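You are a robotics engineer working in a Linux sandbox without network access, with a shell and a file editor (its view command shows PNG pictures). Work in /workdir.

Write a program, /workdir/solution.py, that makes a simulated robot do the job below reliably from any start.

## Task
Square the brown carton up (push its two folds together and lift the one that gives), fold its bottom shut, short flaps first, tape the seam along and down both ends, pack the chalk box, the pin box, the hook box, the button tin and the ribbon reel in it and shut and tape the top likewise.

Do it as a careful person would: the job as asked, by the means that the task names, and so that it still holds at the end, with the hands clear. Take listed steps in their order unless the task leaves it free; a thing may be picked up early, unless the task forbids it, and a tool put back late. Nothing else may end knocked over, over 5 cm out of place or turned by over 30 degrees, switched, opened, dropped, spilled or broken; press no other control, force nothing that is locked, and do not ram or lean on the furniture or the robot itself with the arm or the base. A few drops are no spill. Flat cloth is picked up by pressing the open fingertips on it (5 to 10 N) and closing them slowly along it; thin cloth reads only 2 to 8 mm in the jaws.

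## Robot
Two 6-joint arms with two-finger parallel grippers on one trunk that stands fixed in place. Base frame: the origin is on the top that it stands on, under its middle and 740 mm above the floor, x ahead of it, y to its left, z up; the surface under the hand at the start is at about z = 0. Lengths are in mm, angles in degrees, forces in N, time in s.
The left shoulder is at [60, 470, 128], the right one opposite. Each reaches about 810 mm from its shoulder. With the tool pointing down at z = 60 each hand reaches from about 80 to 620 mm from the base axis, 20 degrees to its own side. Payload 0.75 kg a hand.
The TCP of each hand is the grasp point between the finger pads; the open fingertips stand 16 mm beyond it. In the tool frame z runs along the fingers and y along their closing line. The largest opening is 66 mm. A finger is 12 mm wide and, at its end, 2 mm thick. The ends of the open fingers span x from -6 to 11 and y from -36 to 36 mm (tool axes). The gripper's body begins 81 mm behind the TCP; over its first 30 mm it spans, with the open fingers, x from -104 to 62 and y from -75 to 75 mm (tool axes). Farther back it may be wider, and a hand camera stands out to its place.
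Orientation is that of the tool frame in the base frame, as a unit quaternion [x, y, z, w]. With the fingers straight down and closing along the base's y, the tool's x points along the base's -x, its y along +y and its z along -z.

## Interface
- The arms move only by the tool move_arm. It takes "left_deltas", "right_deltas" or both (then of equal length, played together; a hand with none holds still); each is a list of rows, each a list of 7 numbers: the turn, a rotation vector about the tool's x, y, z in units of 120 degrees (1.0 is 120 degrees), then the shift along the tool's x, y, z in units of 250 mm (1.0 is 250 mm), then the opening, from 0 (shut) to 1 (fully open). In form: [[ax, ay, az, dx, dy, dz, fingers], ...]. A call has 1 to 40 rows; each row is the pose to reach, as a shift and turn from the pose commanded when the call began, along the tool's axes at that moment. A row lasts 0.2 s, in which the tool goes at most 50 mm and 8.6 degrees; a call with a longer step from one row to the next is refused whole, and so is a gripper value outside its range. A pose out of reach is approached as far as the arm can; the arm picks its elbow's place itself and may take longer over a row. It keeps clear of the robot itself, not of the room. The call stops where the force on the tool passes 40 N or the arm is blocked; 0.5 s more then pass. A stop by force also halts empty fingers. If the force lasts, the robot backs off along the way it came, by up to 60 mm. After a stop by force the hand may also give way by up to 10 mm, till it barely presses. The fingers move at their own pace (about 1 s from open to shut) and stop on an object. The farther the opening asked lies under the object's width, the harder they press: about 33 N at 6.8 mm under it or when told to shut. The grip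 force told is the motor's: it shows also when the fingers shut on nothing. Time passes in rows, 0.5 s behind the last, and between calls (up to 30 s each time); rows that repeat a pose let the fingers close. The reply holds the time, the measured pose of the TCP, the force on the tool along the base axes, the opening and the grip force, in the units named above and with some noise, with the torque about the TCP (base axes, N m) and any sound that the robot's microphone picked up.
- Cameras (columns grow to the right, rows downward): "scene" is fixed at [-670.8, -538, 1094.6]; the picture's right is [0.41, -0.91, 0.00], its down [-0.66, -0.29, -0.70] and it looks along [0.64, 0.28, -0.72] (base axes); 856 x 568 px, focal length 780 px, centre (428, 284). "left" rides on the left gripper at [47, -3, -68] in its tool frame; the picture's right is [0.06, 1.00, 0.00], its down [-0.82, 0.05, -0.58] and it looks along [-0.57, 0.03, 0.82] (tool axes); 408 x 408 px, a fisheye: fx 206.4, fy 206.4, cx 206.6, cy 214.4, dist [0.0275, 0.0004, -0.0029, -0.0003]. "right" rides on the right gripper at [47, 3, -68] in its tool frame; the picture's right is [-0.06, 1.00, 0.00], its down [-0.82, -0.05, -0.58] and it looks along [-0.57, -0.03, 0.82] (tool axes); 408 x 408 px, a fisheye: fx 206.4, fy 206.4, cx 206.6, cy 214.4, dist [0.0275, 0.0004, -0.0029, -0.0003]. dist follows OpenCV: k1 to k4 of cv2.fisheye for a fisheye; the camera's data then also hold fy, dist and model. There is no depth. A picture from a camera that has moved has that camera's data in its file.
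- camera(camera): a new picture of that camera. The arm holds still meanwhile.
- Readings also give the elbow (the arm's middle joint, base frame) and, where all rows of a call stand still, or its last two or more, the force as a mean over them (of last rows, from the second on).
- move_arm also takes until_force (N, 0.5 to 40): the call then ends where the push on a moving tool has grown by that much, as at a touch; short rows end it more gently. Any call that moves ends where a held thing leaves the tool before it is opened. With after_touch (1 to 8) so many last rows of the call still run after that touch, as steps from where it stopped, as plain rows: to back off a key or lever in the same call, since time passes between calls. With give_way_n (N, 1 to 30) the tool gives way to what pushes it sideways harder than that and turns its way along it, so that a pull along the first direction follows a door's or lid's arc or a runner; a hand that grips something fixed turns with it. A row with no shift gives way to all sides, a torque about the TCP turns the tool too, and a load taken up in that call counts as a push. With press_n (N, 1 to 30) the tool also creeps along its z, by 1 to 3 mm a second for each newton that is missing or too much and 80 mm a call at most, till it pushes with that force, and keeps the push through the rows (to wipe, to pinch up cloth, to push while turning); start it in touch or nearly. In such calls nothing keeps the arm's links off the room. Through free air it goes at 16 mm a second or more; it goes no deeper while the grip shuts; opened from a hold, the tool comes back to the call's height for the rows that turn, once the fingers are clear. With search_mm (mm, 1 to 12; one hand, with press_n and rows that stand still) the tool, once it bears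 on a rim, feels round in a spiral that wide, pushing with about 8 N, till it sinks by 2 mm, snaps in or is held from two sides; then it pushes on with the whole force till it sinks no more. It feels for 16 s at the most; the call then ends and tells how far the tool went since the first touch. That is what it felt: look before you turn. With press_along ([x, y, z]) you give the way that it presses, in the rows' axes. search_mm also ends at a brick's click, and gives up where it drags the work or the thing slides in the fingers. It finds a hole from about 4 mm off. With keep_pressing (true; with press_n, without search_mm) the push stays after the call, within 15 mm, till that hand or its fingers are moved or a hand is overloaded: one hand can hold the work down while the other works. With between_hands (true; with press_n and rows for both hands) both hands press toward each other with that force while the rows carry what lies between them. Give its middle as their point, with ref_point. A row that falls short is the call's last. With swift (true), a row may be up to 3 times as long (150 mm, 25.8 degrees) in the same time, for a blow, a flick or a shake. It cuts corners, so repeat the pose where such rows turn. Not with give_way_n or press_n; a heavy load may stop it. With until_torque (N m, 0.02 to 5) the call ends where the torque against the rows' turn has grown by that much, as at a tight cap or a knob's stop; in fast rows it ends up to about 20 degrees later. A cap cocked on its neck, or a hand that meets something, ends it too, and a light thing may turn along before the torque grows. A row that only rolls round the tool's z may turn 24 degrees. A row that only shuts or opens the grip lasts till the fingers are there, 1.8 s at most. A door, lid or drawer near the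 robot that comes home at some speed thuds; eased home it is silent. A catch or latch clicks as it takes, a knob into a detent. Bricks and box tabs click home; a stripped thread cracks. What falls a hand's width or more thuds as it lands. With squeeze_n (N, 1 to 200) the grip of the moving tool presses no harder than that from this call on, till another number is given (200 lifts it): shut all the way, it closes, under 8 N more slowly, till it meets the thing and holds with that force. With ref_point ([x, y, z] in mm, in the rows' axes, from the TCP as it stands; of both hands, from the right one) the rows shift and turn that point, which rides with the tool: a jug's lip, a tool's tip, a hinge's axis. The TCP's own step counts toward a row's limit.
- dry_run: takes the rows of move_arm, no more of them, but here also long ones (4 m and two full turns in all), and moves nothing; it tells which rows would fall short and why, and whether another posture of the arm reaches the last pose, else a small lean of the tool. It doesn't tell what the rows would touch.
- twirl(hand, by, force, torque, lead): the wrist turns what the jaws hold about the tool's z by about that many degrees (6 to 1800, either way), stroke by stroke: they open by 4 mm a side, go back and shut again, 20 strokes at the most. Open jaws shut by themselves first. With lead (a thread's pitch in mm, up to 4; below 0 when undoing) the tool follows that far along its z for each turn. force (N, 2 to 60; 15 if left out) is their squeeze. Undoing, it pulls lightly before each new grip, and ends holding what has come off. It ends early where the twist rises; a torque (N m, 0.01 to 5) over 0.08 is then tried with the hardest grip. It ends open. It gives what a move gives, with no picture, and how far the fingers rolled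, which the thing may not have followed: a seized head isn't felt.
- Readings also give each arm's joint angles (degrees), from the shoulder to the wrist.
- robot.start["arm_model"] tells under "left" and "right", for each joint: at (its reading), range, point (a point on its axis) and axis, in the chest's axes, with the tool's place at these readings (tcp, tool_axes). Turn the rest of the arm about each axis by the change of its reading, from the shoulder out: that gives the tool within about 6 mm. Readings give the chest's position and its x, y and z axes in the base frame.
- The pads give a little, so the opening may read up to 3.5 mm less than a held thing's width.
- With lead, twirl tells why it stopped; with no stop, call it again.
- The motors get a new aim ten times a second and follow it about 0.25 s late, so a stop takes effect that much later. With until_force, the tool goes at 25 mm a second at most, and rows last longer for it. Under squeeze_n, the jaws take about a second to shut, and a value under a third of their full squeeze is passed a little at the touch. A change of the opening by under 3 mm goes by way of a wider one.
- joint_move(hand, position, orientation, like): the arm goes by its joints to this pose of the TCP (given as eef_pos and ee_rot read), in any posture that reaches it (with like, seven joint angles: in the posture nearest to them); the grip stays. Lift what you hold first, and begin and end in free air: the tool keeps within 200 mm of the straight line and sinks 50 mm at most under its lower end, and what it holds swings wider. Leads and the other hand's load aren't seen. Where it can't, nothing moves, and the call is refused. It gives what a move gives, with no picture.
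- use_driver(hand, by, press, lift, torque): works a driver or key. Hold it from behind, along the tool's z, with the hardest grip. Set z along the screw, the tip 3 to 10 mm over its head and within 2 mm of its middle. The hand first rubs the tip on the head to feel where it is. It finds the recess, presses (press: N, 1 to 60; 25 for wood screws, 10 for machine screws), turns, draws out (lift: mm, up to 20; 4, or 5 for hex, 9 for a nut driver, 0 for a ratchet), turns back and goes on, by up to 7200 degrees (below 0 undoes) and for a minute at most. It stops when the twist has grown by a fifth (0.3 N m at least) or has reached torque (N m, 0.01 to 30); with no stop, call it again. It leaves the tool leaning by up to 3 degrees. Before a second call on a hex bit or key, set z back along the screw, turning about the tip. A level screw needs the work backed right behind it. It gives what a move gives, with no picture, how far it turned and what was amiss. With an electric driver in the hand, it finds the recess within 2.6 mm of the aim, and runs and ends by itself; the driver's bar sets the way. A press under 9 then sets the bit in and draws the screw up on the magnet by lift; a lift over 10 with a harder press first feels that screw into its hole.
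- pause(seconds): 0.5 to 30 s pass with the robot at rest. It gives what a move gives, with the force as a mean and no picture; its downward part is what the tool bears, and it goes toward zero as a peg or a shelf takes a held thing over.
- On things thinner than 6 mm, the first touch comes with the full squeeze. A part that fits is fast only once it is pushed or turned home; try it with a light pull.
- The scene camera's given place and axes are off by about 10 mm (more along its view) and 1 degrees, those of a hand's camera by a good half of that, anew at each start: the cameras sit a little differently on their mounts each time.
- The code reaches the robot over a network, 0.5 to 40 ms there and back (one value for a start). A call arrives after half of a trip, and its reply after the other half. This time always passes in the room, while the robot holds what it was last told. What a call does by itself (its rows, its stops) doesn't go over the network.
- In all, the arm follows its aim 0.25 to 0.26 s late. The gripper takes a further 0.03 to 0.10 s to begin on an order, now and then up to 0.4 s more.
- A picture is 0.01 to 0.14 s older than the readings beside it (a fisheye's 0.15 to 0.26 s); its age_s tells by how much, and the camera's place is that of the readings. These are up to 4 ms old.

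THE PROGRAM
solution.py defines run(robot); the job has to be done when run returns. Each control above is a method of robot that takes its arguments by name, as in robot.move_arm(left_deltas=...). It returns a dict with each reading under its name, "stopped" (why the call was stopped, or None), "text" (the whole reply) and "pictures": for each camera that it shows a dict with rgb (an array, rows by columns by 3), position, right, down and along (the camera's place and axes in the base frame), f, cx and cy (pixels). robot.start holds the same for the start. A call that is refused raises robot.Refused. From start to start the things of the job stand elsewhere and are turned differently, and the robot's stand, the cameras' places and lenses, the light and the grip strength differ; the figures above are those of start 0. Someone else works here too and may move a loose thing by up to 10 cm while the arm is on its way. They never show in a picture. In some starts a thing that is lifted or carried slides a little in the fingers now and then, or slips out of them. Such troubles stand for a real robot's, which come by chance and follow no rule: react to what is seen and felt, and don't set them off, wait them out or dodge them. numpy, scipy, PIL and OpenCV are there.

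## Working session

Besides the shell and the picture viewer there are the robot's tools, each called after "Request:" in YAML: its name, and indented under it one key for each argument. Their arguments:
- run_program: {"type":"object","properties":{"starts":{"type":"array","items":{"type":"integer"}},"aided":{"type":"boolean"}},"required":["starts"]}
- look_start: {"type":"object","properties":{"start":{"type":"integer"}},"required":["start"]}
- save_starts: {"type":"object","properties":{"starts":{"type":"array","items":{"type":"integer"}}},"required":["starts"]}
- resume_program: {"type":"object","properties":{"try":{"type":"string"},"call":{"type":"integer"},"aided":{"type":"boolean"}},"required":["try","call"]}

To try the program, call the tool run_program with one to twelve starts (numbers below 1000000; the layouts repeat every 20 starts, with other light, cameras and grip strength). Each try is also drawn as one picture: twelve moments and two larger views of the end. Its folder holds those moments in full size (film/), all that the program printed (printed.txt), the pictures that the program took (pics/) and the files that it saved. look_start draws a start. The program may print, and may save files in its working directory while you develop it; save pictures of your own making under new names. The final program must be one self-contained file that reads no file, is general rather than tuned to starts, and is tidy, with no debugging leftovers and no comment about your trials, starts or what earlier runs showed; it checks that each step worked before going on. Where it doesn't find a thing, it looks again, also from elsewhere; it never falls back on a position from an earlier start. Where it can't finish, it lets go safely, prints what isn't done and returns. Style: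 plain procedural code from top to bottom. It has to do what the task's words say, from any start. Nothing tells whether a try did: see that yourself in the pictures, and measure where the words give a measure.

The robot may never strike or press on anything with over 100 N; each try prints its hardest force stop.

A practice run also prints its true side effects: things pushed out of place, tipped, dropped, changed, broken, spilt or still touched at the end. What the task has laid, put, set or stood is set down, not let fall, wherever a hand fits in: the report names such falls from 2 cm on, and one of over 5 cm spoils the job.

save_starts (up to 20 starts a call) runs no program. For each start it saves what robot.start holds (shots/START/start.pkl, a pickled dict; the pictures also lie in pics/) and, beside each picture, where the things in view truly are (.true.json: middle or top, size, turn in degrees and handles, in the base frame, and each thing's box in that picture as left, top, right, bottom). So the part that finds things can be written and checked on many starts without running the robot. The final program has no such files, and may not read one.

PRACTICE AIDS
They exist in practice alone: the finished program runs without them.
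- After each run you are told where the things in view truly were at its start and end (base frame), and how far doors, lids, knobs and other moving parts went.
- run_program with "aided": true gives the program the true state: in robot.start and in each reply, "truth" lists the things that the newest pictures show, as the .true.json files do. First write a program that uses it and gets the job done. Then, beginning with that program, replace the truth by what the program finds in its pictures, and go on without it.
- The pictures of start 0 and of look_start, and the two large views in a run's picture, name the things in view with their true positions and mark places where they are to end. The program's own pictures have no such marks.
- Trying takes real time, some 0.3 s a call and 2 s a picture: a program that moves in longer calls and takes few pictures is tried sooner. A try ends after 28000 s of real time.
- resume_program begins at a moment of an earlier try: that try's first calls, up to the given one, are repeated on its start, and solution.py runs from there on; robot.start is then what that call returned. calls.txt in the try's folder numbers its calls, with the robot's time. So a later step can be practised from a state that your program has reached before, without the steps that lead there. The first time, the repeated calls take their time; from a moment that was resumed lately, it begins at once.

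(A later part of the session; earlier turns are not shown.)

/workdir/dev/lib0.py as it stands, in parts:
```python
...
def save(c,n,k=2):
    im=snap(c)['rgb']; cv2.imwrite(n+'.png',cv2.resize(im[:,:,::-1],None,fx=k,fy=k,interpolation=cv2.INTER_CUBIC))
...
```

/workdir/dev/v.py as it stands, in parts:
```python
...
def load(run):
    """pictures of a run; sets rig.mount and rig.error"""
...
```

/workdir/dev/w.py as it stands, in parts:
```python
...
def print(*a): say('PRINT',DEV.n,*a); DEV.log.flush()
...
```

Request:
run_program:
  starts: [220,221,222,223,224,226,228,229,230,231,235,250]
  aided: false

```text
start 220: the program ran to its end; ended at 1472 s after 817 calls; force stops 0; side effects: none; picture: runs/079_start220/film.png
truly, at the start (base frame, mm): brown carton middle [157.0, -300.0, 2.0], turned -89.0 degrees; chalk box middle [176.0, -107.0, 26.0], turned 96.0 degrees; brown carton inside top [117.0, -301.0, 79.0], turned -89.0 degrees; pin box middle [241.0, 87.0, 23.0], turned 104.0 degrees; hook box middle [258.0, -11.0, 25.0], turned 100.0 degrees; button tin middle [143.0, 76.0, 26.0], turned 100.0 degrees; ribbon reel middle [157.0, -15.0, 26.0], turned 90.0 degrees; trimmings board middle [207.0, -8.0, 6.0], turned 100.0 degrees; carton leaflet middle [502.0, -362.0, 133.0], turned -103.0 degrees; brown carton back top flap middle [244.0, -448.0, 11.0], turned to 0.0 degrees (shut 90.0, open 0.0); brown carton front top flap middle [240.0, -298.0, 2.0], turned to 0.0 degrees (shut 90.0, open 0.0); brown carton left top flap middle [236.0, -263.0, 8.0], turned to 0.0 degrees (shut 90.0, open 0.0); brown carton back wall middle [160.0, -450.0, 11.0], turned to 178.0 degrees (shut 90.0, open 0.0); brown carton left wall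 middle [156.0, -265.0, 8.0], turned to 2.0 degrees (shut 90.0, open 0.0); brown carton back bottom flap middle [76.0, -452.0, 11.0], turned to 0.0 degrees (shut 90.0, open 0.0); red tape gun middle [179.0, -627.0, 29.0], turned 2.0 degrees
truly, at the end (base frame, mm): brown carton middle [173.0, -167.0, 47.0], turned -4.0 degrees; red tape gun middle [189.0, -648.0, 29.0], turned 1.0 degrees; trimmings board middle [206.0, -5.0, 6.0], turned 99.0 degrees; brown carton front top flap middle [171.0, -205.0, 93.0], turned to 90.4 degrees (shut 90.0, open 0.0); brown carton right top flap middle [240.0, -248.0, 88.0], turned to 91.5 degrees (shut 90.0, open 0.0); brown carton right wall middle [278.0, -251.0, 47.0], turned to 91.0 degrees (shut 90.0, open 0.0); purple shorts middle [465.0, 284.0, 22.0]; brown carton left top flap middle [93.0, -239.0, 89.0], turned to 90.9 degrees (shut 90.0, open 0.0); brown carton back top flap middle [162.0, -282.0, 93.0], turned to 90.2 degrees (shut 90.0, open 0.0); brown carton back wall middle [160.0, -320.0, 47.0], turned to 89.0 degrees (shut 90.0, open 0.0); brown carton left wall middle [55.0, -235.0, 47.0], turned to 91.0 degrees (shut 90.0, open 0.0); green t-shirt middle [633.0, 4.0, 29.0]
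truly, parts that move: brown carton back top flap turns from 90 (shut) to 0 (open) degrees: 0 at the start, -103.4 to 90.5 on the way, 90.2 at the end; brown carton front top flap turns from 90 (shut) to 0 (open) degrees: 0 at the start, -105.4 to 90.5 on the way, 90.4 at the end; brown carton left top flap turns from 90 (shut) to 0 (open) degrees: 0 at the start, 0 to 148.7 on the way, 90.9 at the end; brown carton back wall turns from 90 (shut) to 0 (open) degrees: 178 at the start, 45 to 178 on the way, 89 at the end; brown carton left wall turns from 90 (shut) to 0 (open) degrees: 2 at the start, 2 to 135 on the way, 91 at the end; brown carton back bottom flap turns from 90 (shut) to 0 (open) degrees: 0 at the start, -69.3 to 90.4 on the way, 90 at the end; brown carton left bottom flap turns from 90 (shut) to 0 (open) degrees: 0 at the start, 0 to 148.1 on the way, 89.7 at the end; brown carton front bottom flap turns from 90 (shut) to 0 (open) degrees: 0 at the start, -66.6 to 90.4 on the way, 90 at the end
Setback: a thing has slipped from the right hand.

start 221: the program ran to its end; ended at 1375 s after 811 calls; force stops 0; side effects: none; picture: runs/079_start221/film.png
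truly, at the start (base frame, mm): chalk box middle [370.0, -11.0, 26.0], turned 166.0 degrees; brown carton inside top [103.0, -241.0, 79.0], turned -78.0 degrees; pin box middle [211.0, 118.0, 23.0], turned 173.0 degrees; hook box middle [309.0, 100.0, 25.0], turned 169.0 degrees; button tin middle [187.0, 23.0, 26.0], turned 170.0 degrees; ribbon reel middle [277.0, 4.0, 26.0], turned 160.0 degrees; brown carton back top flap middle [255.0, -363.0, 11.0], turned to 0.0 degrees (shut 90.0, open 0.0); carton leaflet middle [473.0, -330.0, 133.0], turned -87.0 degrees; brown carton back wall middle [173.0, -380.0, 11.0], turned to 178.0 degrees (shut 90.0, open 0.0); purple shorts middle [464.0, 284.0, 22.0]; brown carton front top flap middle [224.0, -216.0, 2.0], turned to 0.0 degrees (shut 90.0, open 0.0); brown carton back bottom flap middle [91.0, -397.0, 11.0], turned to 0.0 degrees (shut 90.0, open 0.0); brown carton left top flap middle [213.0, -182.0, 8.0], turned to 0.0 degrees (shut 90.0, open 0.0); brown carton left wall middle [135.0, -199.0, 8.0], turned to 2.0 degrees (shut 90.0, open 0.0); brown carton front bottom flap middle [60.0, -251.0, 2.0], turned to 0.0 degrees (shut 90.0, open 0.0); red tape gun middle [178.0, -641.0, 29.0], turned -10.0 degrees
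truly, at the end (base frame, mm): brown carton middle [163.0, -169.0, 47.0], turned -5.0 degrees; red tape gun middle [191.0, -659.0, 29.0], turned -10.0 degrees; trimmings board middle [283.0, 56.0, 6.0], turned 161.0 degrees; purple shorts middle [464.0, 284.0, 22.0]; green t-shirt middle [633.0, 4.0, 29.0]; brown carton back wall middle [144.0, -321.0, 47.0], turned to 88.3 degrees (shut 90.0, open 0.0); brown carton front top flap middle [159.0, -207.0, 93.0], turned to 90.3 degrees (shut 90.0, open 0.0); brown carton back top flap middle [147.0, -283.0, 93.0], turned to 90.1 degrees (shut 90.0, open 0.0); brown carton right top flap middle [227.0, -251.0, 89.0], turned to 90.4 degrees (shut 90.0, open 0.0)
truly, parts that move: brown carton back top flap turns from 90 (shut) to 0 (open) degrees: 0 at the start, -105.8 to 90.4 on the way, 90.1 at the end; brown carton back wall turns from 90 (shut) to 0 (open) degrees: 178 at the start, 45 to 178 on the way, 88.3 at the end; brown carton front top flap turns from 90 (shut) to 0 (open) degrees: 0 at the start, -103.4 to 90.4 on the way, 90.3 at the end; brown carton back bottom flap turns from 90 (shut) to 0 (open) degrees: 0 at the start, -66.5 to 90.4 on the way, 90 at the end; brown carton left top flap turns from 90 (shut) to 0 (open) degrees: 0 at the start, 0 to 147.9 on the way, 90.1 at the end; brown carton left wall turns from 90 (shut) to 0 (open) degrees: 2 at the start, 2 to 135 on the way, 91.7 at the end; brown carton front bottom flap turns from 90 (shut) to 0 (open) degrees: 0 at the start, -68.8 to 90.4 on the way, 90 at the end; brown carton left bottom flap turns from 90 (shut) to 0 (open) degrees: 0 at the start, 0 to 147.4 on the way, 89.7 at the end

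start 222: the program ran to its end; ended at 1298 s after 745 calls; force stops 0; side effects: none; picture: runs/079_start222/film.png
truly, at the start (base frame, mm): brown carton middle [123.0, -286.0, 2.0], turned -107.0 degrees; chalk box middle [293.0, 206.0, 26.0], turned -94.0 degrees; brown carton inside top [85.0, -275.0, 79.0], turned -107.0 degrees; pin box middle [195.0, 26.0, 23.0], turned -87.0 degrees; hook box middle [195.0, 126.0, 25.0], turned -91.0 degrees; button tin middle [293.0, 20.0, 26.0], turned -90.0 degrees; ribbon reel middle [295.0, 112.0, 26.0], turned -100.0 degrees; trimmings board middle [245.0, 114.0, 6.0], turned -90.0 degrees; carton leaflet middle [460.0, -324.0, 133.0], turned -90.0 degrees; brown carton left top flap middle [210.0, -276.0, 8.0], turned to 0.0 degrees (shut 90.0, open 0.0); brown carton front top flap middle [203.0, -311.0, 2.0], turned to 0.0 degrees (shut 90.0, open 0.0); brown carton left wall middle [134.0, -253.0, 8.0], turned to 2.0 degrees (shut 90.0, open 0.0); purple shorts middle [465.0, 284.0, 22.0]; brown carton left bottom flap middle [57.0, -229.0, 8.0], turned to 0.0 degrees (shut 90.0, open 0.0); brown carton back top flap middle [159.0, -454.0, 11.0], turned to 0.0 degrees (shut 90.0, open 0.0); green t-shirt middle [633.0, 4.0, 29.0]
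truly, at the end (base frame, mm): brown carton middle [168.0, -169.0, 47.0], turned -5.0 degrees; red tape gun middle [174.0, -644.0, 29.0], turned -3.0 degrees; trimmings board middle [246.0, 114.0, 6.0], turned -92.0 degrees; purple shorts middle [465.0, 284.0, 22.0]; brown carton back wall middle [148.0, -322.0, 47.0], turned to 87.9 degrees (shut 90.0, open 0.0); brown carton back top flap middle [152.0, -284.0, 93.0], turned to 90.1 degrees (shut 90.0, open 0.0)
truly, parts that move: brown carton left top flap turns from 90 (shut) to 0 (open) degrees: 0 at the start, 0 to 148.6 on the way, 90.1 at the end; brown carton front top flap turns from 90 (shut) to 0 (open) degrees: 0 at the start, -103.9 to 90.4 on the way, 90.3 at the end; brown carton left wall turns from 90 (shut) to 0 (open) degrees: 2 at the start, 2 to 135 on the way, 92.1 at the end; brown carton left bottom flap turns from 90 (shut) to 0 (open) degrees: 0 at the start, 0 to 148.8 on the way, 89.7 at the end; brown carton back top flap turns from 90 (shut) to 0 (open) degrees: 0 at the start, -109.2 to 90.4 on the way, 90.1 at the end; brown carton front bottom flap turns from 90 (shut) to 0 (open) degrees: 0 at the start, -65.3 to 90.4 on the way, 90 at the end; brown carton back wall turns from 90 (shut) to 0 (open) degrees: 178 at the start, 45 to 178 on the way, 87.9 at the end; brown carton back bottom flap turns from 90 (shut) to 0 (open) degrees: 0 at the start, -58.4 to 90.4 on the way, 90 at the end

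start 223: the program ran to its end; ended at 1022 s after 570 calls; force stops 0; side effects: pk goods was pushed out of place; picture: runs/079_start223/film.png
truly, at the start (base frame, mm): brown carton middle [117.0, -283.0, 2.0], turned -83.0 degrees; chalk box middle [257.0, 81.0, 26.0], turned -102.0 degrees; brown carton inside top [78.0, -288.0, 79.0], turned -83.0 degrees; pin box middle [133.0, -83.0, 23.0], turned -95.0 degrees; hook box middle [148.0, 16.0, 25.0], turned -99.0 degrees; button tin middle [229.0, -103.0, 26.0], turned -98.0 degrees; ribbon reel middle [245.0, -12.0, 26.0], turned -108.0 degrees; carton leaflet middle [455.0, -359.0, 133.0], turned -93.0 degrees; trimmings board middle [196.0, -3.0, 6.0], turned -98.0 degrees; brown carton back top flap middle [219.0, -422.0, 11.0], turned to 0.0 degrees (shut 90.0, open 0.0); brown carton left top flap middle [193.0, -239.0, 8.0], turned to 0.0 degrees (shut 90.0, open 0.0); brown carton front top flap middle [201.0, -273.0, 2.0], turned to 0.0 degrees (shut 90.0, open 0.0); brown carton back wall middle [135.0, -432.0, 11.0], turned to 178.0 degrees (shut 90.0, open 0.0); brown carton left wall middle [113.0, -248.0, 8.0], turned to 2.0 degrees (shut 90.0, open 0.0); purple shorts middle [465.0, 284.0, 22.0]; green t-shirt middle [633.0, 4.0, 29.0]
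truly, at the end (base frame, mm): brown carton middle [187.0, 57.0, 47.0], turned 13.0 degrees; chalk box middle [211.0, -49.0, 18.0], turned 102.0 degrees; brown carton inside top [204.0, -18.0, 8.0], turned 13.0 degrees; pin box middle [115.0, 214.0, 23.0], turned -95.0 degrees; hook box middle [129.0, 313.0, 25.0], turned -99.0 degrees; button tin middle [193.0, 16.0, 18.0], turned 103.0 degrees; ribbon reel middle [176.0, 278.0, 26.0], turned -95.0 degrees; brown carton front top flap middle [180.0, 89.0, 112.0], turned to -59.9 degrees (shut 90.0, open 0.0); brown carton right top flap middle [311.0, 6.0, 127.0], turned to -0.0 degrees (shut 90.0, open 0.0); trimmings board middle [177.0, 295.0, 6.0], turned -98.0 degrees; brown carton right wall middle [311.0, 6.0, 47.0], turned to 91.4 degrees (shut 90.0, open 0.0); purple shorts middle [465.0, 284.0, 22.0]; brown carton left top flap middle [93.0, -44.0, 127.0], turned to 0.0 degrees (shut 90.0, open 0.0); brown carton front bottom flap middle [196.0, 19.0, 2.0], turned to 90.3 degrees (shut 90.0, open 0.0); brown carton right bottom flap middle [274.0, -1.0, 6.0], turned to 90.1 degrees (shut 90.0, open 0.0); carton leaflet middle [455.0, -359.0, 133.0], turned -93.0 degrees
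truly, parts that move: brown carton back top flap turns from 90 (shut) to 0 (open) degrees: 0 at the start, -107.6 to 3.7 on the way, -59.6 at the end; brown carton left top flap turns from 90 (shut) to 0 (open) degrees: 0 at the start, 0 to 0 on the way, 0 at the end; brown carton front top flap turns from 90 (shut) to 0 (open) degrees: 0 at the start, -107.8 to 1.4 on the way, -59.9 at the end; brown carton back wall turns from 90 (shut) to 0 (open) degrees: 178 at the start, 45 to 178 on the way, 88.6 at the end; brown carton left wall turns from 90 (shut) to 0 (open) degrees: 2 at the start, 2 to 135 on the way, 91.4 at the end; brown carton left bottom flap turns from 90 (shut) to 0 (open) degrees: 0 at the start, 0 to 149.9 on the way, 90 at the end; brown carton front bottom flap turns from 90 (shut) to 0 (open) degrees: 0 at the start, -68.4 to 90.5 on the way, 90.3 at the end; brown carton back bottom flap turns from 90 (shut) to 0 (open) degrees: 0 at the start, -63.4 to 90.4 on the way, 90 at the end
Setback: a finger has landed on the hook box.
Setback: a finger has landed on the hook box.
Setback: a finger has landed on the hook box.
Setback: a finger has landed on the hook box.
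Setback: a finger has landed on the hook box.
Setback: a finger has landed on the hook box.
Stopped: a finger has landed on the hook box. Not done: packing it, shutting and taping its top, sliding the board back to its place, putting the tape gun back.

start 224: the program ran to its end; ended at 1364 s after 776 calls; force stops 0; side effects: none; picture: runs/079_start224/film.png
truly, at the start (base frame, mm): chalk box middle [166.0, 21.0, 26.0], turned 76.0 degrees; pin box middle [294.0, 182.0, 23.0], turned 84.0 degrees; hook box middle [277.0, 83.0, 25.0], turned 80.0 degrees; button tin middle [198.0, 204.0, 26.0], turned 80.0 degrees; ribbon reel middle [181.0, 114.0, 26.0], turned 70.0 degrees; carton leaflet middle [481.0, -365.0, 133.0], turned -86.0 degrees; brown carton back top flap middle [293.0, -446.0, 11.0], turned to 0.0 degrees (shut 90.0, open 0.0); brown carton right top flap middle [294.0, -481.0, 4.0], turned to -0.0 degrees (shut 90.0, open 0.0); brown carton back wall middle [210.0, -458.0, 11.0], turned to 178.0 degrees (shut 90.0, open 0.0); brown carton front top flap middle [271.0, -298.0, 2.0], turned to 0.0 degrees (shut 90.0, open 0.0); brown carton left top flap middle [262.0, -264.0, 8.0], turned to 0.0 degrees (shut 90.0, open 0.0); purple shorts middle [465.0, 284.0, 22.0]; brown carton left wall middle [183.0, -275.0, 8.0], turned to 2.0 degrees (shut 90.0, open 0.0); brown carton back bottom flap middle [127.0, -471.0, 11.0], turned to 0.0 degrees (shut 90.0, open 0.0); brown carton right bottom flap middle [136.0, -505.0, 4.0], turned to -0.0 degrees (shut 90.0, open 0.0); brown carton front bottom flap middle [105.0, -322.0, 2.0], turned to 0.0 degrees (shut 90.0, open 0.0)
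truly, at the end (base frame, mm): brown carton middle [175.0, -170.0, 47.0], turned -5.0 degrees; red tape gun middle [159.0, -674.0, 29.0], turned -19.0 degrees; trimmings board middle [228.0, 111.0, 6.0], turned 82.0 degrees; purple shorts middle [465.0, 284.0, 22.0]; brown carton back wall middle [155.0, -322.0, 47.0], turned to 87.9 degrees (shut 90.0, open 0.0); brown carton back top flap middle [159.0, -284.0, 93.0], turned to 90.1 degrees (shut 90.0, open 0.0); brown carton front top flap middle [171.0, -208.0, 93.0], turned to 90.3 degrees (shut 90.0, open 0.0)
truly, parts that move: brown carton back top flap turns from 90 (shut) to 0 (open) degrees: 0 at the start, -104.2 to 90.4 on the way, 90.1 at the end; brown carton right top flap turns from 90 (shut) to 0 (open) degrees: -0 at the start, -0 to 149.6 on the way, 90.6 at the end; brown carton back wall turns from 90 (shut) to 0 (open) degrees: 178 at the start, 45 to 178 on the way, 87.9 at the end; brown carton front top flap turns from 90 (shut) to 0 (open) degrees: 0 at the start, -105.8 to 90.4 on the way, 90.3 at the end; brown carton left top flap turns from 90 (shut) to 0 (open) degrees: 0 at the start, 0 to 148.4 on the way, 90 at the end; brown carton left wall turns from 90 (shut) to 0 (open) degrees: 2 at the start, 2 to 135 on the way, 92.1 at the end; brown carton back bottom flap turns from 90 (shut) to 0 (open) degrees: 0 at the start, -64.3 to 90.4 on the way, 90 at the end; brown carton right bottom flap turns from 90 (shut) to 0 (open) degrees: -0 at the start, -0 to 146.7 on the way, 89.7 at the end

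start 226: the program ran to its end; ended at 1412 s after 807 calls; force stops 0; side effects: none; picture: runs/079_start226/film.png
truly, at the start (base frame, mm): brown carton middle [87.0, -271.0, 2.0], turned -104.0 degrees; chalk box middle [122.0, -69.0, 26.0], turned 81.0 degrees; brown carton inside top [48.0, -261.0, 79.0], turned -104.0 degrees; pin box middle [236.0, 101.0, 23.0], turned 88.0 degrees; hook box middle [227.0, 2.0, 25.0], turned 84.0 degrees; button tin middle [139.0, 116.0, 26.0], turned 85.0 degrees; ribbon reel middle [128.0, 25.0, 26.0], turned 75.0 degrees; carton leaflet middle [417.0, -362.0, 133.0], turned -90.0 degrees; purple shorts middle [414.0, 334.0, 22.0]; brown carton front top flap middle [168.0, -291.0, 2.0], turned to 0.0 degrees (shut 90.0, open 0.0); brown carton back top flap middle [131.0, -437.0, 11.0], turned to 0.0 degrees (shut 90.0, open 0.0); brown carton left top flap middle [173.0, -256.0, 8.0], turned to 0.0 degrees (shut 90.0, open 0.0); brown carton back wall middle [50.0, -416.0, 11.0], turned to 178.0 degrees (shut 90.0, open 0.0); brown carton left wall middle [95.0, -237.0, 8.0], turned to 2.0 degrees (shut 90.0, open 0.0); red tape gun middle [121.0, -634.0, 29.0], turned -14.0 degrees; brown carton front bottom flap middle [5.0, -250.0, 2.0], turned to 0.0 degrees (shut 90.0, open 0.0)
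truly, at the end (base frame, mm): brown carton middle [174.0, -170.0, 47.0], turned -6.0 degrees; red tape gun middle [123.0, -672.0, 29.0], turned -16.0 degrees; trimmings board middle [181.0, 26.0, 6.0], turned 86.0 degrees; brown carton front top flap middle [170.0, -208.0, 93.0], turned to 90.3 degrees (shut 90.0, open 0.0); brown carton right top flap middle [241.0, -254.0, 89.0], turned to 90.0 degrees (shut 90.0, open 0.0); brown carton left top flap middle [94.0, -239.0, 89.0], turned to 90.0 degrees (shut 90.0, open 0.0); purple shorts middle [414.0, 334.0, 22.0]; brown carton right wall middle [279.0, -257.0, 47.0], turned to 88.9 degrees (shut 90.0, open 0.0); brown carton back top flap middle [165.0, -285.0, 93.0], turned to 90.0 degrees (shut 90.0, open 0.0); brown carton back wall middle [161.0, -323.0, 47.0], turned to 91.1 degrees (shut 90.0, open 0.0); green t-shirt middle [583.0, 54.0, 29.0]; brown carton left wall middle [56.0, -236.0, 47.0], turned to 88.9 degrees (shut 90.0, open 0.0)
truly, parts that move: brown carton front top flap turns from 90 (shut) to 0 (open) degrees: 0 at the start, -105.5 to 90.4 on the way, 90.3 at the end; brown carton back top flap turns from 90 (shut) to 0 (open) degrees: 0 at the start, -104.4 to 90.4 on the way, 90 at the end; brown carton left top flap turns from 90 (shut) to 0 (open) degrees: 0 at the start, 0 to 146.6 on the way, 90 at the end; brown carton back wall turns from 90 (shut) to 0 (open) degrees: 178 at the start, 45 to 178 on the way, 91.1 at the end; brown carton left wall turns from 90 (shut) to 0 (open) degrees: 2 at the start, 2 to 135 on the way, 88.9 at the end; brown carton front bottom flap turns from 90 (shut) to 0 (open) degrees: 0 at the start, -67.5 to 90.4 on the way, 90 at the end; brown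 carton left bottom flap turns from 90 (shut) to 0 (open) degrees: 0 at the start, 0 to 148.4 on the way, 89.7 at the end; brown carton back bottom flap turns from 90 (shut) to 0 (open) degrees: 0 at the start, -63.3 to 90.4 on the way, 90 at the end

start 228: the program ran to its end; ended at 1376 s after 784 calls; force stops 0; side effects: none; picture: runs/079_start228/film.png
truly, at the start (base frame, mm): chalk box middle [219.0, 229.0, 26.0], turned -90.0 degrees; brown carton inside top [83.0, -236.0, 79.0], turned -78.0 degrees; pin box middle [134.0, 42.0, 23.0], turned -83.0 degrees; hook box middle [127.0, 142.0, 25.0], turned -87.0 degrees; button tin middle [232.0, 43.0, 26.0], turned -86.0 degrees; ribbon reel middle [228.0, 135.0, 26.0], turned -96.0 degrees; trimmings board middle [178.0, 134.0, 6.0], turned -86.0 degrees; carton leaflet middle [477.0, -279.0, 133.0], turned -109.0 degrees; brown carton left top flap middle [193.0, -177.0, 8.0], turned to 0.0 degrees (shut 90.0, open 0.0); brown carton back top flap middle [234.0, -358.0, 11.0], turned to 0.0 degrees (shut 90.0, open 0.0); green t-shirt middle [633.0, 54.0, 29.0]; brown carton front top flap middle [204.0, -211.0, 2.0], turned to 0.0 degrees (shut 90.0, open 0.0); brown carton back wall middle [152.0, -375.0, 11.0], turned to 178.0 degrees (shut 90.0, open 0.0); brown carton left wall middle [115.0, -194.0, 8.0], turned to 2.0 degrees (shut 90.0, open 0.0); purple shorts middle [464.0, 334.0, 22.0]; brown carton back bottom flap middle [70.0, -392.0, 11.0], turned to 0.0 degrees (shut 90.0, open 0.0)
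truly, at the end (base frame, mm): brown carton middle [164.0, -171.0, 47.0], turned -6.0 degrees; red tape gun middle [149.0, -638.0, 29.0], turned 7.0 degrees; trimmings board middle [179.0, 135.0, 6.0], turned -85.0 degrees; purple shorts middle [464.0, 334.0, 22.0]; brown carton back wall middle [146.0, -324.0, 47.0], turned to 88.7 degrees (shut 90.0, open 0.0); brown carton back top flap middle [150.0, -286.0, 93.0], turned to 90.1 degrees (shut 90.0, open 0.0); brown carton front top flap middle [161.0, -209.0, 93.0], turned to 90.3 degrees (shut 90.0, open 0.0)
truly, parts that move: brown carton left top flap turns from 90 (shut) to 0 (open) degrees: 0 at the start, 0 to 149.2 on the way, 90.5 at the end; brown carton back top flap turns from 90 (shut) to 0 (open) degrees: 0 at the start, -103.3 to 90.4 on the way, 90.1 at the end; brown carton front top flap turns from 90 (shut) to 0 (open) degrees: 0 at the start, -107.6 to 90.4 on the way, 90.3 at the end; brown carton back wall turns from 90 (shut) to 0 (open) degrees: 178 at the start, 45 to 178 on the way, 88.7 at the end; brown carton left wall turns from 90 (shut) to 0 (open) degrees: 2 at the start, 2 to 135 on the way, 91.3 at the end; brown carton back bottom flap turns from 90 (shut) to 0 (open) degrees: 0 at the start, -57.9 to 90.4 on the way, 90 at the end; brown carton left bottom flap turns from 90 (shut) to 0 (open) degrees: 0 at the start, 0 to 148 on the way, 89.7 at the end; brown carton front bottom flap turns from 90 (shut) to 0 (open) degrees: 0 at the start, -64.6 to 90.4 on the way, 90 at the end

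start 229: the program ran to its end; ended at 1302 s after 752 calls; force stops 0; side effects: none; picture: runs/079_start229/film.png
truly, at the start (base frame, mm): brown carton middle [139.0, -283.0, 2.0], turned -84.0 degrees; chalk box middle [246.0, 290.0, 26.0], turned -115.0 degrees; brown carton inside top [99.0, -287.0, 79.0], turned -84.0 degrees; pin box middle [89.0, 158.0, 23.0], turned -108.0 degrees; hook box middle [126.0, 251.0, 25.0], turned -112.0 degrees; button tin middle [178.0, 117.0, 26.0], turned -111.0 degrees; ribbon reel middle [214.0, 202.0, 26.0], turned -121.0 degrees; carton leaflet middle [420.0, -295.0, 133.0], turned -90.0 degrees; brown carton left top flap middle [215.0, -241.0, 8.0], turned to 0.0 degrees (shut 90.0, open 0.0); brown carton front top flap middle [222.0, -275.0, 2.0], turned to 0.0 degrees (shut 90.0, open 0.0); green t-shirt middle [583.0, 54.0, 29.0]; trimmings board middle [168.0, 222.0, 6.0], turned -111.0 degrees; brown carton left wall middle [135.0, -249.0, 8.0], turned to 2.0 degrees (shut 90.0, open 0.0); brown carton back top flap middle [237.0, -424.0, 11.0], turned to 0.0 degrees (shut 90.0, open 0.0); purple shorts middle [415.0, 334.0, 22.0]; brown carton back wall middle [154.0, -433.0, 11.0], turned to 178.0 degrees (shut 90.0, open 0.0)
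truly, at the end (base frame, mm): brown carton middle [167.0, -169.0, 47.0], turned -5.0 degrees; red tape gun middle [112.0, -652.0, 29.0], turned 0.0 degrees; trimmings board middle [167.0, 223.0, 6.0], turned -109.0 degrees; purple shorts middle [415.0, 334.0, 22.0]; brown carton back top flap middle [159.0, -284.0, 93.0], turned to 90.1 degrees (shut 90.0, open 0.0)
truly, parts that move: brown carton left top flap turns from 90 (shut) to 0 (open) degrees: 0 at the start, 0 to 147.8 on the way, 90.2 at the end; brown carton front top flap turns from 90 (shut) to 0 (open) degrees: 0 at the start, -103.5 to 90.4 on the way, 90.3 at the end; brown carton left wall turns from 90 (shut) to 0 (open) degrees: 2 at the start, 2 to 135 on the way, 89.3 at the end; brown carton back top flap turns from 90 (shut) to 0 (open) degrees: 0 at the start, -102.9 to 90.4 on the way, 90.1 at the end; brown carton back wall turns from 90 (shut) to 0 (open) degrees: 178 at the start, 45 to 178 on the way, 90.7 at the end; brown carton left bottom flap turns from 90 (shut) to 0 (open) degrees: 0 at the start, 0 to 150.1 on the way, 89.7 at the end; brown carton front bottom flap turns from 90 (shut) to 0 (open) degrees: 0 at the start, -64.2 to 90.4 on the way, 90 at the end; brown carton back bottom flap turns from 90 (shut) to 0 (open) degrees: 0 at the start, -69.7 to 90.4 on the way, 90 at the end

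start 230: the program ran to its end; ended at 1323 s after 736 calls; force stops 0; side effects: none; picture: runs/079_start230/film.png
truly, at the start (base frame, mm): brown carton middle [204.0, -327.0, 2.0], turned -112.0 degrees; chalk box middle [300.0, -51.0, 26.0], turned 168.0 degrees; brown carton inside top [167.0, -312.0, 79.0], turned -112.0 degrees; pin box middle [137.0, 73.0, 23.0], turned 175.0 degrees; hook box middle [235.0, 58.0, 25.0], turned 171.0 degrees; button tin middle [116.0, -23.0, 26.0], turned 171.0 degrees; ribbon reel middle [206.0, -39.0, 26.0], turned 161.0 degrees; carton leaflet middle [475.0, -375.0, 133.0], turned -85.0 degrees; brown carton front top flap middle [281.0, -358.0, 2.0], turned to 0.0 degrees (shut 90.0, open 0.0); brown carton left top flap middle [291.0, -324.0, 8.0], turned to 0.0 degrees (shut 90.0, open 0.0); purple shorts middle [465.0, 284.0, 22.0]; brown carton back top flap middle [225.0, -497.0, 11.0], turned to 0.0 degrees (shut 90.0, open 0.0); brown carton left wall middle [217.0, -294.0, 8.0], turned to 2.0 degrees (shut 90.0, open 0.0); brown carton back wall middle [147.0, -466.0, 11.0], turned to 178.0 degrees (shut 90.0, open 0.0); brown carton left bottom flap middle [143.0, -264.0, 8.0], turned to 0.0 degrees (shut 90.0, open 0.0); brown carton front bottom flap middle [126.0, -296.0, 2.0], turned to 0.0 degrees (shut 90.0, open 0.0)
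truly, at the end (base frame, mm): brown carton middle [170.0, -168.0, 47.0], turned -5.0 degrees; red tape gun middle [157.0, -685.0, 29.0], turned 21.0 degrees; trimmings board middle [215.0, 11.0, 6.0], turned 169.0 degrees; brown carton front top flap middle [167.0, -206.0, 93.0], turned to 90.5 degrees (shut 90.0, open 0.0); purple shorts middle [465.0, 284.0, 22.0]; brown carton right top flap middle [237.0, -250.0, 87.0], turned to 93.5 degrees (shut 90.0, open 0.0); brown carton left top flap middle [90.0, -240.0, 88.0], turned to 92.4 degrees (shut 90.0, open 0.0); brown carton back top flap middle [159.0, -283.0, 93.0], turned to 90.2 degrees (shut 90.0, open 0.0); green t-shirt middle [633.0, 4.0, 29.0]; brown carton left wall middle [52.0, -236.0, 47.0], turned to 90.7 degrees (shut 90.0, open 0.0)
truly, parts that move: brown carton front top flap turns from 90 (shut) to 0 (open) degrees: 0 at the start, -108.7 to 90.6 on the way, 90.5 at the end; brown carton left top flap turns from 90 (shut) to 0 (open) degrees: 0 at the start, 0 to 147.9 on the way, 92.4 at the end; brown carton back top flap turns from 90 (shut) to 0 (open) degrees: 0 at the start, -105.2 to 90.5 on the way, 90.2 at the end; brown carton left wall turns from 90 (shut) to 0 (open) degrees: 2 at the start, 2 to 135 on the way, 90.7 at the end; brown carton back wall turns from 90 (shut) to 0 (open) degrees: 178 at the start, 45 to 178 on the way, 89.3 at the end; brown carton left bottom flap turns from 90 (shut) to 0 (open) degrees: 0 at the start, 0 to 150 on the way, 89.7 at the end; brown carton front bottom flap turns from 90 (shut) to 0 (open) degrees: 0 at the start, -62.8 to 90.6 on the way, 90 at the end; brown carton back bottom flap turns from 90 (shut) to 0 (open) degrees: 0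 at the start, -55.9 to 90.6 on the way, 90 at the end

start 231: the program ran to its end; ended at 1256 s after 715 calls; force stops 0; side effects: none; picture: runs/079_start231/film.png
truly, at the start (base frame, mm): brown carton middle [138.0, -253.0, 2.0], turned -92.0 degrees; chalk box middle [188.0, 60.0, 26.0], turned 87.0 degrees; brown carton inside top [99.0, -251.0, 79.0], turned -92.0 degrees; pin box middle [282.0, 242.0, 23.0], turned 95.0 degrees; hook box middle [284.0, 142.0, 25.0], turned 91.0 degrees; button tin middle [184.0, 246.0, 26.0], turned 91.0 degrees; ribbon reel middle [184.0, 154.0, 26.0], turned 81.0 degrees; trimmings board middle [234.0, 153.0, 6.0], turned 91.0 degrees; carton leaflet middle [470.0, -345.0, 133.0], turned -90.0 degrees; brown carton left top flap middle [220.0, -221.0, 8.0], turned to 0.0 degrees (shut 90.0, open 0.0); brown carton front top flap middle [222.0, -256.0, 2.0], turned to 0.0 degrees (shut 90.0, open 0.0); purple shorts middle [465.0, 284.0, 22.0]; brown carton back top flap middle [216.0, -406.0, 11.0], turned to 0.0 degrees (shut 90.0, open 0.0); green t-shirt middle [633.0, 4.0, 29.0]; brown carton left wall middle [140.0, -217.0, 8.0], turned to 2.0 degrees (shut 90.0, open 0.0); brown carton back wall middle [132.0, -402.0, 11.0], turned to 178.0 degrees (shut 90.0, open 0.0)
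truly, at the end (base frame, mm): brown carton middle [165.0, -168.0, 47.0], turned -5.0 degrees; red tape gun middle [165.0, -685.0, 29.0], turned 0.0 degrees; trimmings board middle [235.0, 155.0, 6.0], turned 92.0 degrees; purple shorts middle [465.0, 284.0, 22.0]; brown carton back wall middle [149.0, -321.0, 47.0], turned to 88.8 degrees (shut 90.0, open 0.0); brown carton back top flap middle [152.0, -283.0, 93.0], turned to 90.1 degrees (shut 90.0, open 0.0)
truly, parts that move: brown carton left top flap turns from 90 (shut) to 0 (open) degrees: 0 at the start, 0 to 147.9 on the way, 90.2 at the end; brown carton front top flap turns from 90 (shut) to 0 (open) degrees: 0 at the start, -103.9 to 90.4 on the way, 90.3 at the end; brown carton back top flap turns from 90 (shut) to 0 (open) degrees: 0 at the start, -107.4 to 90.4 on the way, 90.1 at the end; brown carton left wall turns from 90 (shut) to 0 (open) degrees: 2 at the start, 2 to 135 on the way, 91.2 at the end; brown carton back wall turns from 90 (shut) to 0 (open) degrees: 178 at the start, 45 to 178 on the way, 88.8 at the end; brown carton left bottom flap turns from 90 (shut) to 0 (open) degrees: 0 at the start, 0 to 147.2 on the way, 89.7 at the end; brown carton front bottom flap turns from 90 (shut) to 0 (open) degrees: 0 at the start, -65.9 to 90.5 on the way, 90 at the end; brown carton back bottom flap turns from 90 (shut) to 0 (open) degrees: 0 at the start, -61.1 to 90.5 on the way, 90 at the end

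start 235: the program ran to its end; ended at 1388 s after 797 calls; force stops 0; side effects: none; picture: runs/079_start235/film.png
truly, at the start (base frame, mm): chalk box middle [115.0, -52.0, 26.0], turned 87.0 degrees; brown carton inside top [22.0, -232.0, 79.0], turned -99.0 degrees; pin box middle [212.0, 129.0, 23.0], turned 94.0 degrees; hook box middle [212.0, 29.0, 25.0], turned 90.0 degrees; button tin middle [114.0, 134.0, 26.0], turned 90.0 degrees; ribbon reel middle [112.0, 42.0, 26.0], turned 80.0 degrees; purple shorts middle [414.0, 334.0, 22.0]; carton leaflet middle [436.0, -271.0, 133.0], turned -81.0 degrees; red tape gun middle [131.0, -652.0, 29.0], turned 21.0 degrees; brown carton back top flap middle [120.0, -400.0, 11.0], turned to 0.0 degrees (shut 90.0, open 0.0); orange t-shirt middle [594.0, -643.0, 29.0]; brown carton front top flap middle [144.0, -252.0, 2.0], turned to 0.0 degrees (shut 90.0, open 0.0); brown carton back wall middle [37.0, -387.0, 11.0], turned to 178.0 degrees (shut 90.0, open 0.0); brown carton left top flap middle [145.0, -217.0, 8.0], turned to 0.0 degrees (shut 90.0, open 0.0); thread stand base middle [475.0, -295.0, 638.0], turned -90.0 degrees
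truly, at the end (base frame, mm): brown carton middle [171.0, -168.0, 47.0], turned -4.0 degrees; red tape gun middle [136.0, -653.0, 29.0], turned 21.0 degrees; trimmings board middle [163.0, 50.0, 6.0], turned 90.0 degrees; brown carton front top flap middle [168.0, -206.0, 93.0], turned to 90.5 degrees (shut 90.0, open 0.0); purple shorts middle [414.0, 334.0, 22.0]; brown carton left top flap middle [91.0, -239.0, 88.0], turned to 92.0 degrees (shut 90.0, open 0.0); brown carton back wall middle [158.0, -321.0, 47.0], turned to 89.4 degrees (shut 90.0, open 0.0); brown carton right wall middle [276.0, -253.0, 47.0], turned to 90.6 degrees (shut 90.0, open 0.0); brown carton back top flap middle [161.0, -283.0, 93.0], turned to 90.2 degrees (shut 90.0, open 0.0); green t-shirt middle [583.0, 54.0, 29.0]; brown carton left wall middle [53.0, -236.0, 47.0], turned to 90.6 degrees (shut 90.0, open 0.0)
truly, parts that move: brown carton back top flap turns from 90 (shut) to 0 (open) degrees: 0 at the start, -105.1 to 90.5 on the way, 90.2 at the end; brown carton front top flap turns from 90 (shut) to 0 (open) degrees: 0 at the start, -104.9 to 90.6 on the way, 90.5 at the end; brown carton back wall turns from 90 (shut) to 0 (open) degrees: 178 at the start, 45 to 178 on the way, 89.4 at the end; brown carton left top flap turns from 90 (shut) to 0 (open) degrees: 0 at the start, 0 to 147.7 on the way, 92 at the end; brown carton left wall turns from 90 (shut) to 0 (open) degrees: 2 at the start, 2 to 135 on the way, 90.6 at the end; brown carton left bottom flap turns from 90 (shut) to 0 (open) degrees: 0 at the start, 0 to 150.3 on the way, 89.7 at the end; brown carton front bottom flap turns from 90 (shut) to 0 (open) degrees: 0 at the start, -63.3 to 90.7 on the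 way, 90 at the end; brown carton back bottom flap turns from 90 (shut) to 0 (open) degrees: 0 at the start, -65.7 to 90.6 on the way, 90 at the end

start 250: the program ran to its end; ended at 1280 s after 725 calls; force stops 0; side effects: none; picture: runs/079_start250/film.png
truly, at the start (base frame, mm): brown carton middle [204.0, -327.0, 2.0], turned -112.0 degrees; chalk box middle [300.0, -51.0, 26.0], turned 168.0 degrees; brown carton inside top [167.0, -312.0, 79.0], turned -112.0 degrees; pin box middle [137.0, 73.0, 23.0], turned 175.0 degrees; hook box middle [235.0, 58.0, 25.0], turned 171.0 degrees; button tin middle [116.0, -23.0, 26.0], turned 171.0 degrees; ribbon reel middle [206.0, -39.0, 26.0], turned 161.0 degrees; carton leaflet middle [475.0, -375.0, 133.0], turned -85.0 degrees; trimmings board middle [216.0, 10.0, 6.0], turned 171.0 degrees; brown carton left top flap middle [291.0, -324.0, 8.0], turned to 0.0 degrees (shut 90.0, open 0.0); brown carton front top flap middle [281.0, -358.0, 2.0], turned to 0.0 degrees (shut 90.0, open 0.0); brown carton left wall middle [217.0, -294.0, 8.0], turned to 2.0 degrees (shut 90.0, open 0.0); brown carton back top flap middle [225.0, -497.0, 11.0], turned to 0.0 degrees (shut 90.0, open 0.0); brown carton right top flap middle [208.0, -529.0, 4.0], turned to -0.0 degrees (shut 90.0, open 0.0); brown carton back wall middle [147.0, -466.0, 11.0], turned to 178.0 degrees (shut 90.0, open 0.0); brown carton left bottom flap middle [143.0, -264.0, 8.0], turned to 0.0 degrees (shut 90.0, open 0.0)
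truly, at the end (base frame, mm): brown carton middle [172.0, -169.0, 47.0], turned -5.0 degrees; red tape gun middle [162.0, -685.0, 29.0], turned 21.0 degrees; trimmings board middle [217.0, 10.0, 6.0], turned 162.0 degrees; brown carton front top flap middle [169.0, -207.0, 93.0], turned to 90.3 degrees (shut 90.0, open 0.0); brown carton right top flap middle [237.0, -250.0, 88.0], turned to 91.1 degrees (shut 90.0, open 0.0); brown carton right wall middle [275.0, -254.0, 47.0], turned to 92.1 degrees (shut 90.0, open 0.0); brown carton back top flap middle [157.0, -283.0, 93.0], turned to 90.1 degrees (shut 90.0, open 0.0); brown carton back wall middle [154.0, -321.0, 47.0], turned to 87.9 degrees (shut 90.0, open 0.0); green t-shirt middle [633.0, 4.0, 29.0]
truly, parts that move: brown carton left top flap turns from 90 (shut) to 0 (open) degrees: 0 at the start, 0 to 149.1 on the way, 90.4 at the end; brown carton front top flap turns from 90 (shut) to 0 (open) degrees: 0 at the start, -103.5 to 90.4 on the way, 90.3 at the end; brown carton left wall turns from 90 (shut) to 0 (open) degrees: 2 at the start, 2 to 135 on the way, 92.1 at the end; brown carton back top flap turns from 90 (shut) to 0 (open) degrees: 0 at the start, -100.4 to 90.4 on the way, 90.1 at the end; brown carton right top flap turns from 90 (shut) to 0 (open) degrees: -0 at the start, -0.1 to 150.3 on the way, 91.1 at the end; brown carton back wall turns from 90 (shut) to 0 (open) degrees: 178 at the start, 45 to 178 on the way, 87.9 at the end; brown carton left bottom flap turns from 90 (shut) to 0 (open) degrees: 0 at the start, 0 to 148.5 on the way, 89.7 at the end; brown carton front bottom flap turns from 90 (shut) to 0 (open) degrees: 0 at the start, -64.8 to 90.4 on the way,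 90 at the end
```

```bash
cd /workdir; cmp solution.py dev/final_v13.py && echo same; ls runs/079_start223 runs/079_start223/film; ls runs/079_start223/pics | tail -60 | tr '\n' ' '; tail -5 runs/079_start223/calls.txt; cat dev/ver.py
```

```text
same
runs/079_start223:
calls.txt
film
film.png
pics
printed.txt
solution.py

runs/079_start223/film:
00_0s.png
01_40s.png
02_68s.png
03_106s.png
04_155s.png
05_242s.png
06_304s.png
07_445s.png
08_613s.png
09_800s.png
10_890s.png
11_1022s.png
488_left.json 488_left.png 490_left.json 490_left.png 492_left.json 492_left.png 494_left.json 494_left.png 499_left.json 499_left.png 511_left.json 511_left.png 513_left.json 513_left.png 515_left.json 515_left.png 517_left.json 517_left.png 522_left.json 522_left.png 534_left.json 534_left.png 536_left.json 536_left.png 538_left.json 538_left.png 540_left.json 540_left.png 544_left.json 544_left.png 557_left.json 557_left.png 559_left.json 559_left.png 561_left.json 561_left.png 563_left.json 563_left.png 567_left.json 567_left.png 580_left.json 580_left.png 582_left.json 582_left.png 584_left.json 584_left.png 586_left.json 586_left.png 590_left.json 590_left.png 602_left.json 602_left.png 605_left.json 605_left.png 607_left.json 607_left.png 609_left.json 609_left.png 613_left.json 613_left.png 566 1015.2 s move_arm
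567 1017.8 s move_arm
568 1020.9 s move_arm
569 1021.6 s move_arm
570 1022.4 s move_arm
"""ver.py RUN : montage of bottom seam, contents, top seam from an unaided run's pictures"""
import sys,json,glob,numpy as np
from PIL import Image, ImageDraw
def proj(j,p):
    r=np.array([j['right'],j['down'],j['along']])@(np.array(p,float)-j['position']); s=np.hypot(*r[:2]); a=np.arctan2(s,r[2])
    return np.array([j['cx'],j['cy']])+j['f']*r[:2]/s*a*(1+0.0275*a*a)
def crop(f,j,p,h,S=240):
    c=proj(j,p); return Image.open(f.replace('.json','.png')).convert('RGB').crop((c[0]-h,c[1]-h,c[0]+h,c[1]+h)).resize((S,S),Image.LANCZOS)
ds=sorted(glob.glob(f'runs/{sys.argv[1]}*')); o=Image.new('RGB',(8*240,6*240))
for i,d in enumerate(ds):
    P=[(f,json.load(open(f))) for f in sorted(glob.glob(d+'/pics/*t.json'),key=lambda f:int(f.split('/')[-1].split('_')[0]))]
    ends=[k for k,(f,j) in enumerate(P) if k>45 and 'right' in f and j['position'][0]<-20 and j['position'][1]>-300]
    after=[next(k for k in range(e,len(P)) if 'left' in P[k][0]) for e in ends]
    ins=[k for k,(f,j) in enumerate(P) if k>45 and 'left' in f and abs(j['position'][2]-268)<14 and j['position'][1]<90 and j['along'][1]<-0.6]
    tiles=[crop(*P[after[0]],(200,-20,150),100),crop(*P[ins[-1]],(200,-20,40),90),crop(*P[after[-1]],(200,-20,80),100),crop(*P[after[-1]+1],(200,-20,80),100)]
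    for t,im in enumerate(tiles): o.paste(im,(((i%2)*4+t)*240,(i//2)*240))
    ImageDraw.Draw(o).text(((i%2)*960+4,(i//2)*240+4),f'{d[-3:]} tapings {len(ends)} ins {len(ins)}',fill=(255,255,0))
o.save(f'dev/tmp_{sys.argv[1]}_ver.png')
```

```bash
cd /workdir; export OMP_NUM_THREADS=1; python3 - <<'E'
from PIL import Image, ImageDraw
import json,glob
d='runs/079_start223/pics/'
ns=sorted(int(f.split('/')[-1].split('_')[0]) for f in glob.glob(d+'*_left.json'))
print(ns[-48:])
pick=[n for n in ns if n>=440][:10]+[499,522]
o=Image.new('RGB',(4*408,3*408))
for i,n in enumerate(pick[:12]):
    j=json.load(open(d+f'{n:03d}_left.json')); im=Image.open(d+f'{n:03d}_left.png').convert('RGB'); ImageDraw.Draw(im).text((4,4),f"{n} {[round(x) for x in j['position']]}",fill=(255,0,0)); o.paste(im,((i%4)*408,(i//4)*408))
o.save('dev/tmp_223a.png'); print(j.keys())
E
```

```text
[391, 396, 398, 400, 402, 406, 428, 431, 433, 435, 437, 441, 463, 465, 467, 469, 471, 476, 488, 490, 492, 494, 499, 511, 513, 515, 517, 522, 534, 536, 538, 540, 544, 557, 559, 561, 563, 567, 580, 582, 584, 586, 590, 602, 605, 607, 609, 613]
dict_keys(['position', 'right', 'down', 'along', 'f', 'cx', 'cy', 'fy', 'dist', 'model', 'age_s'])
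```

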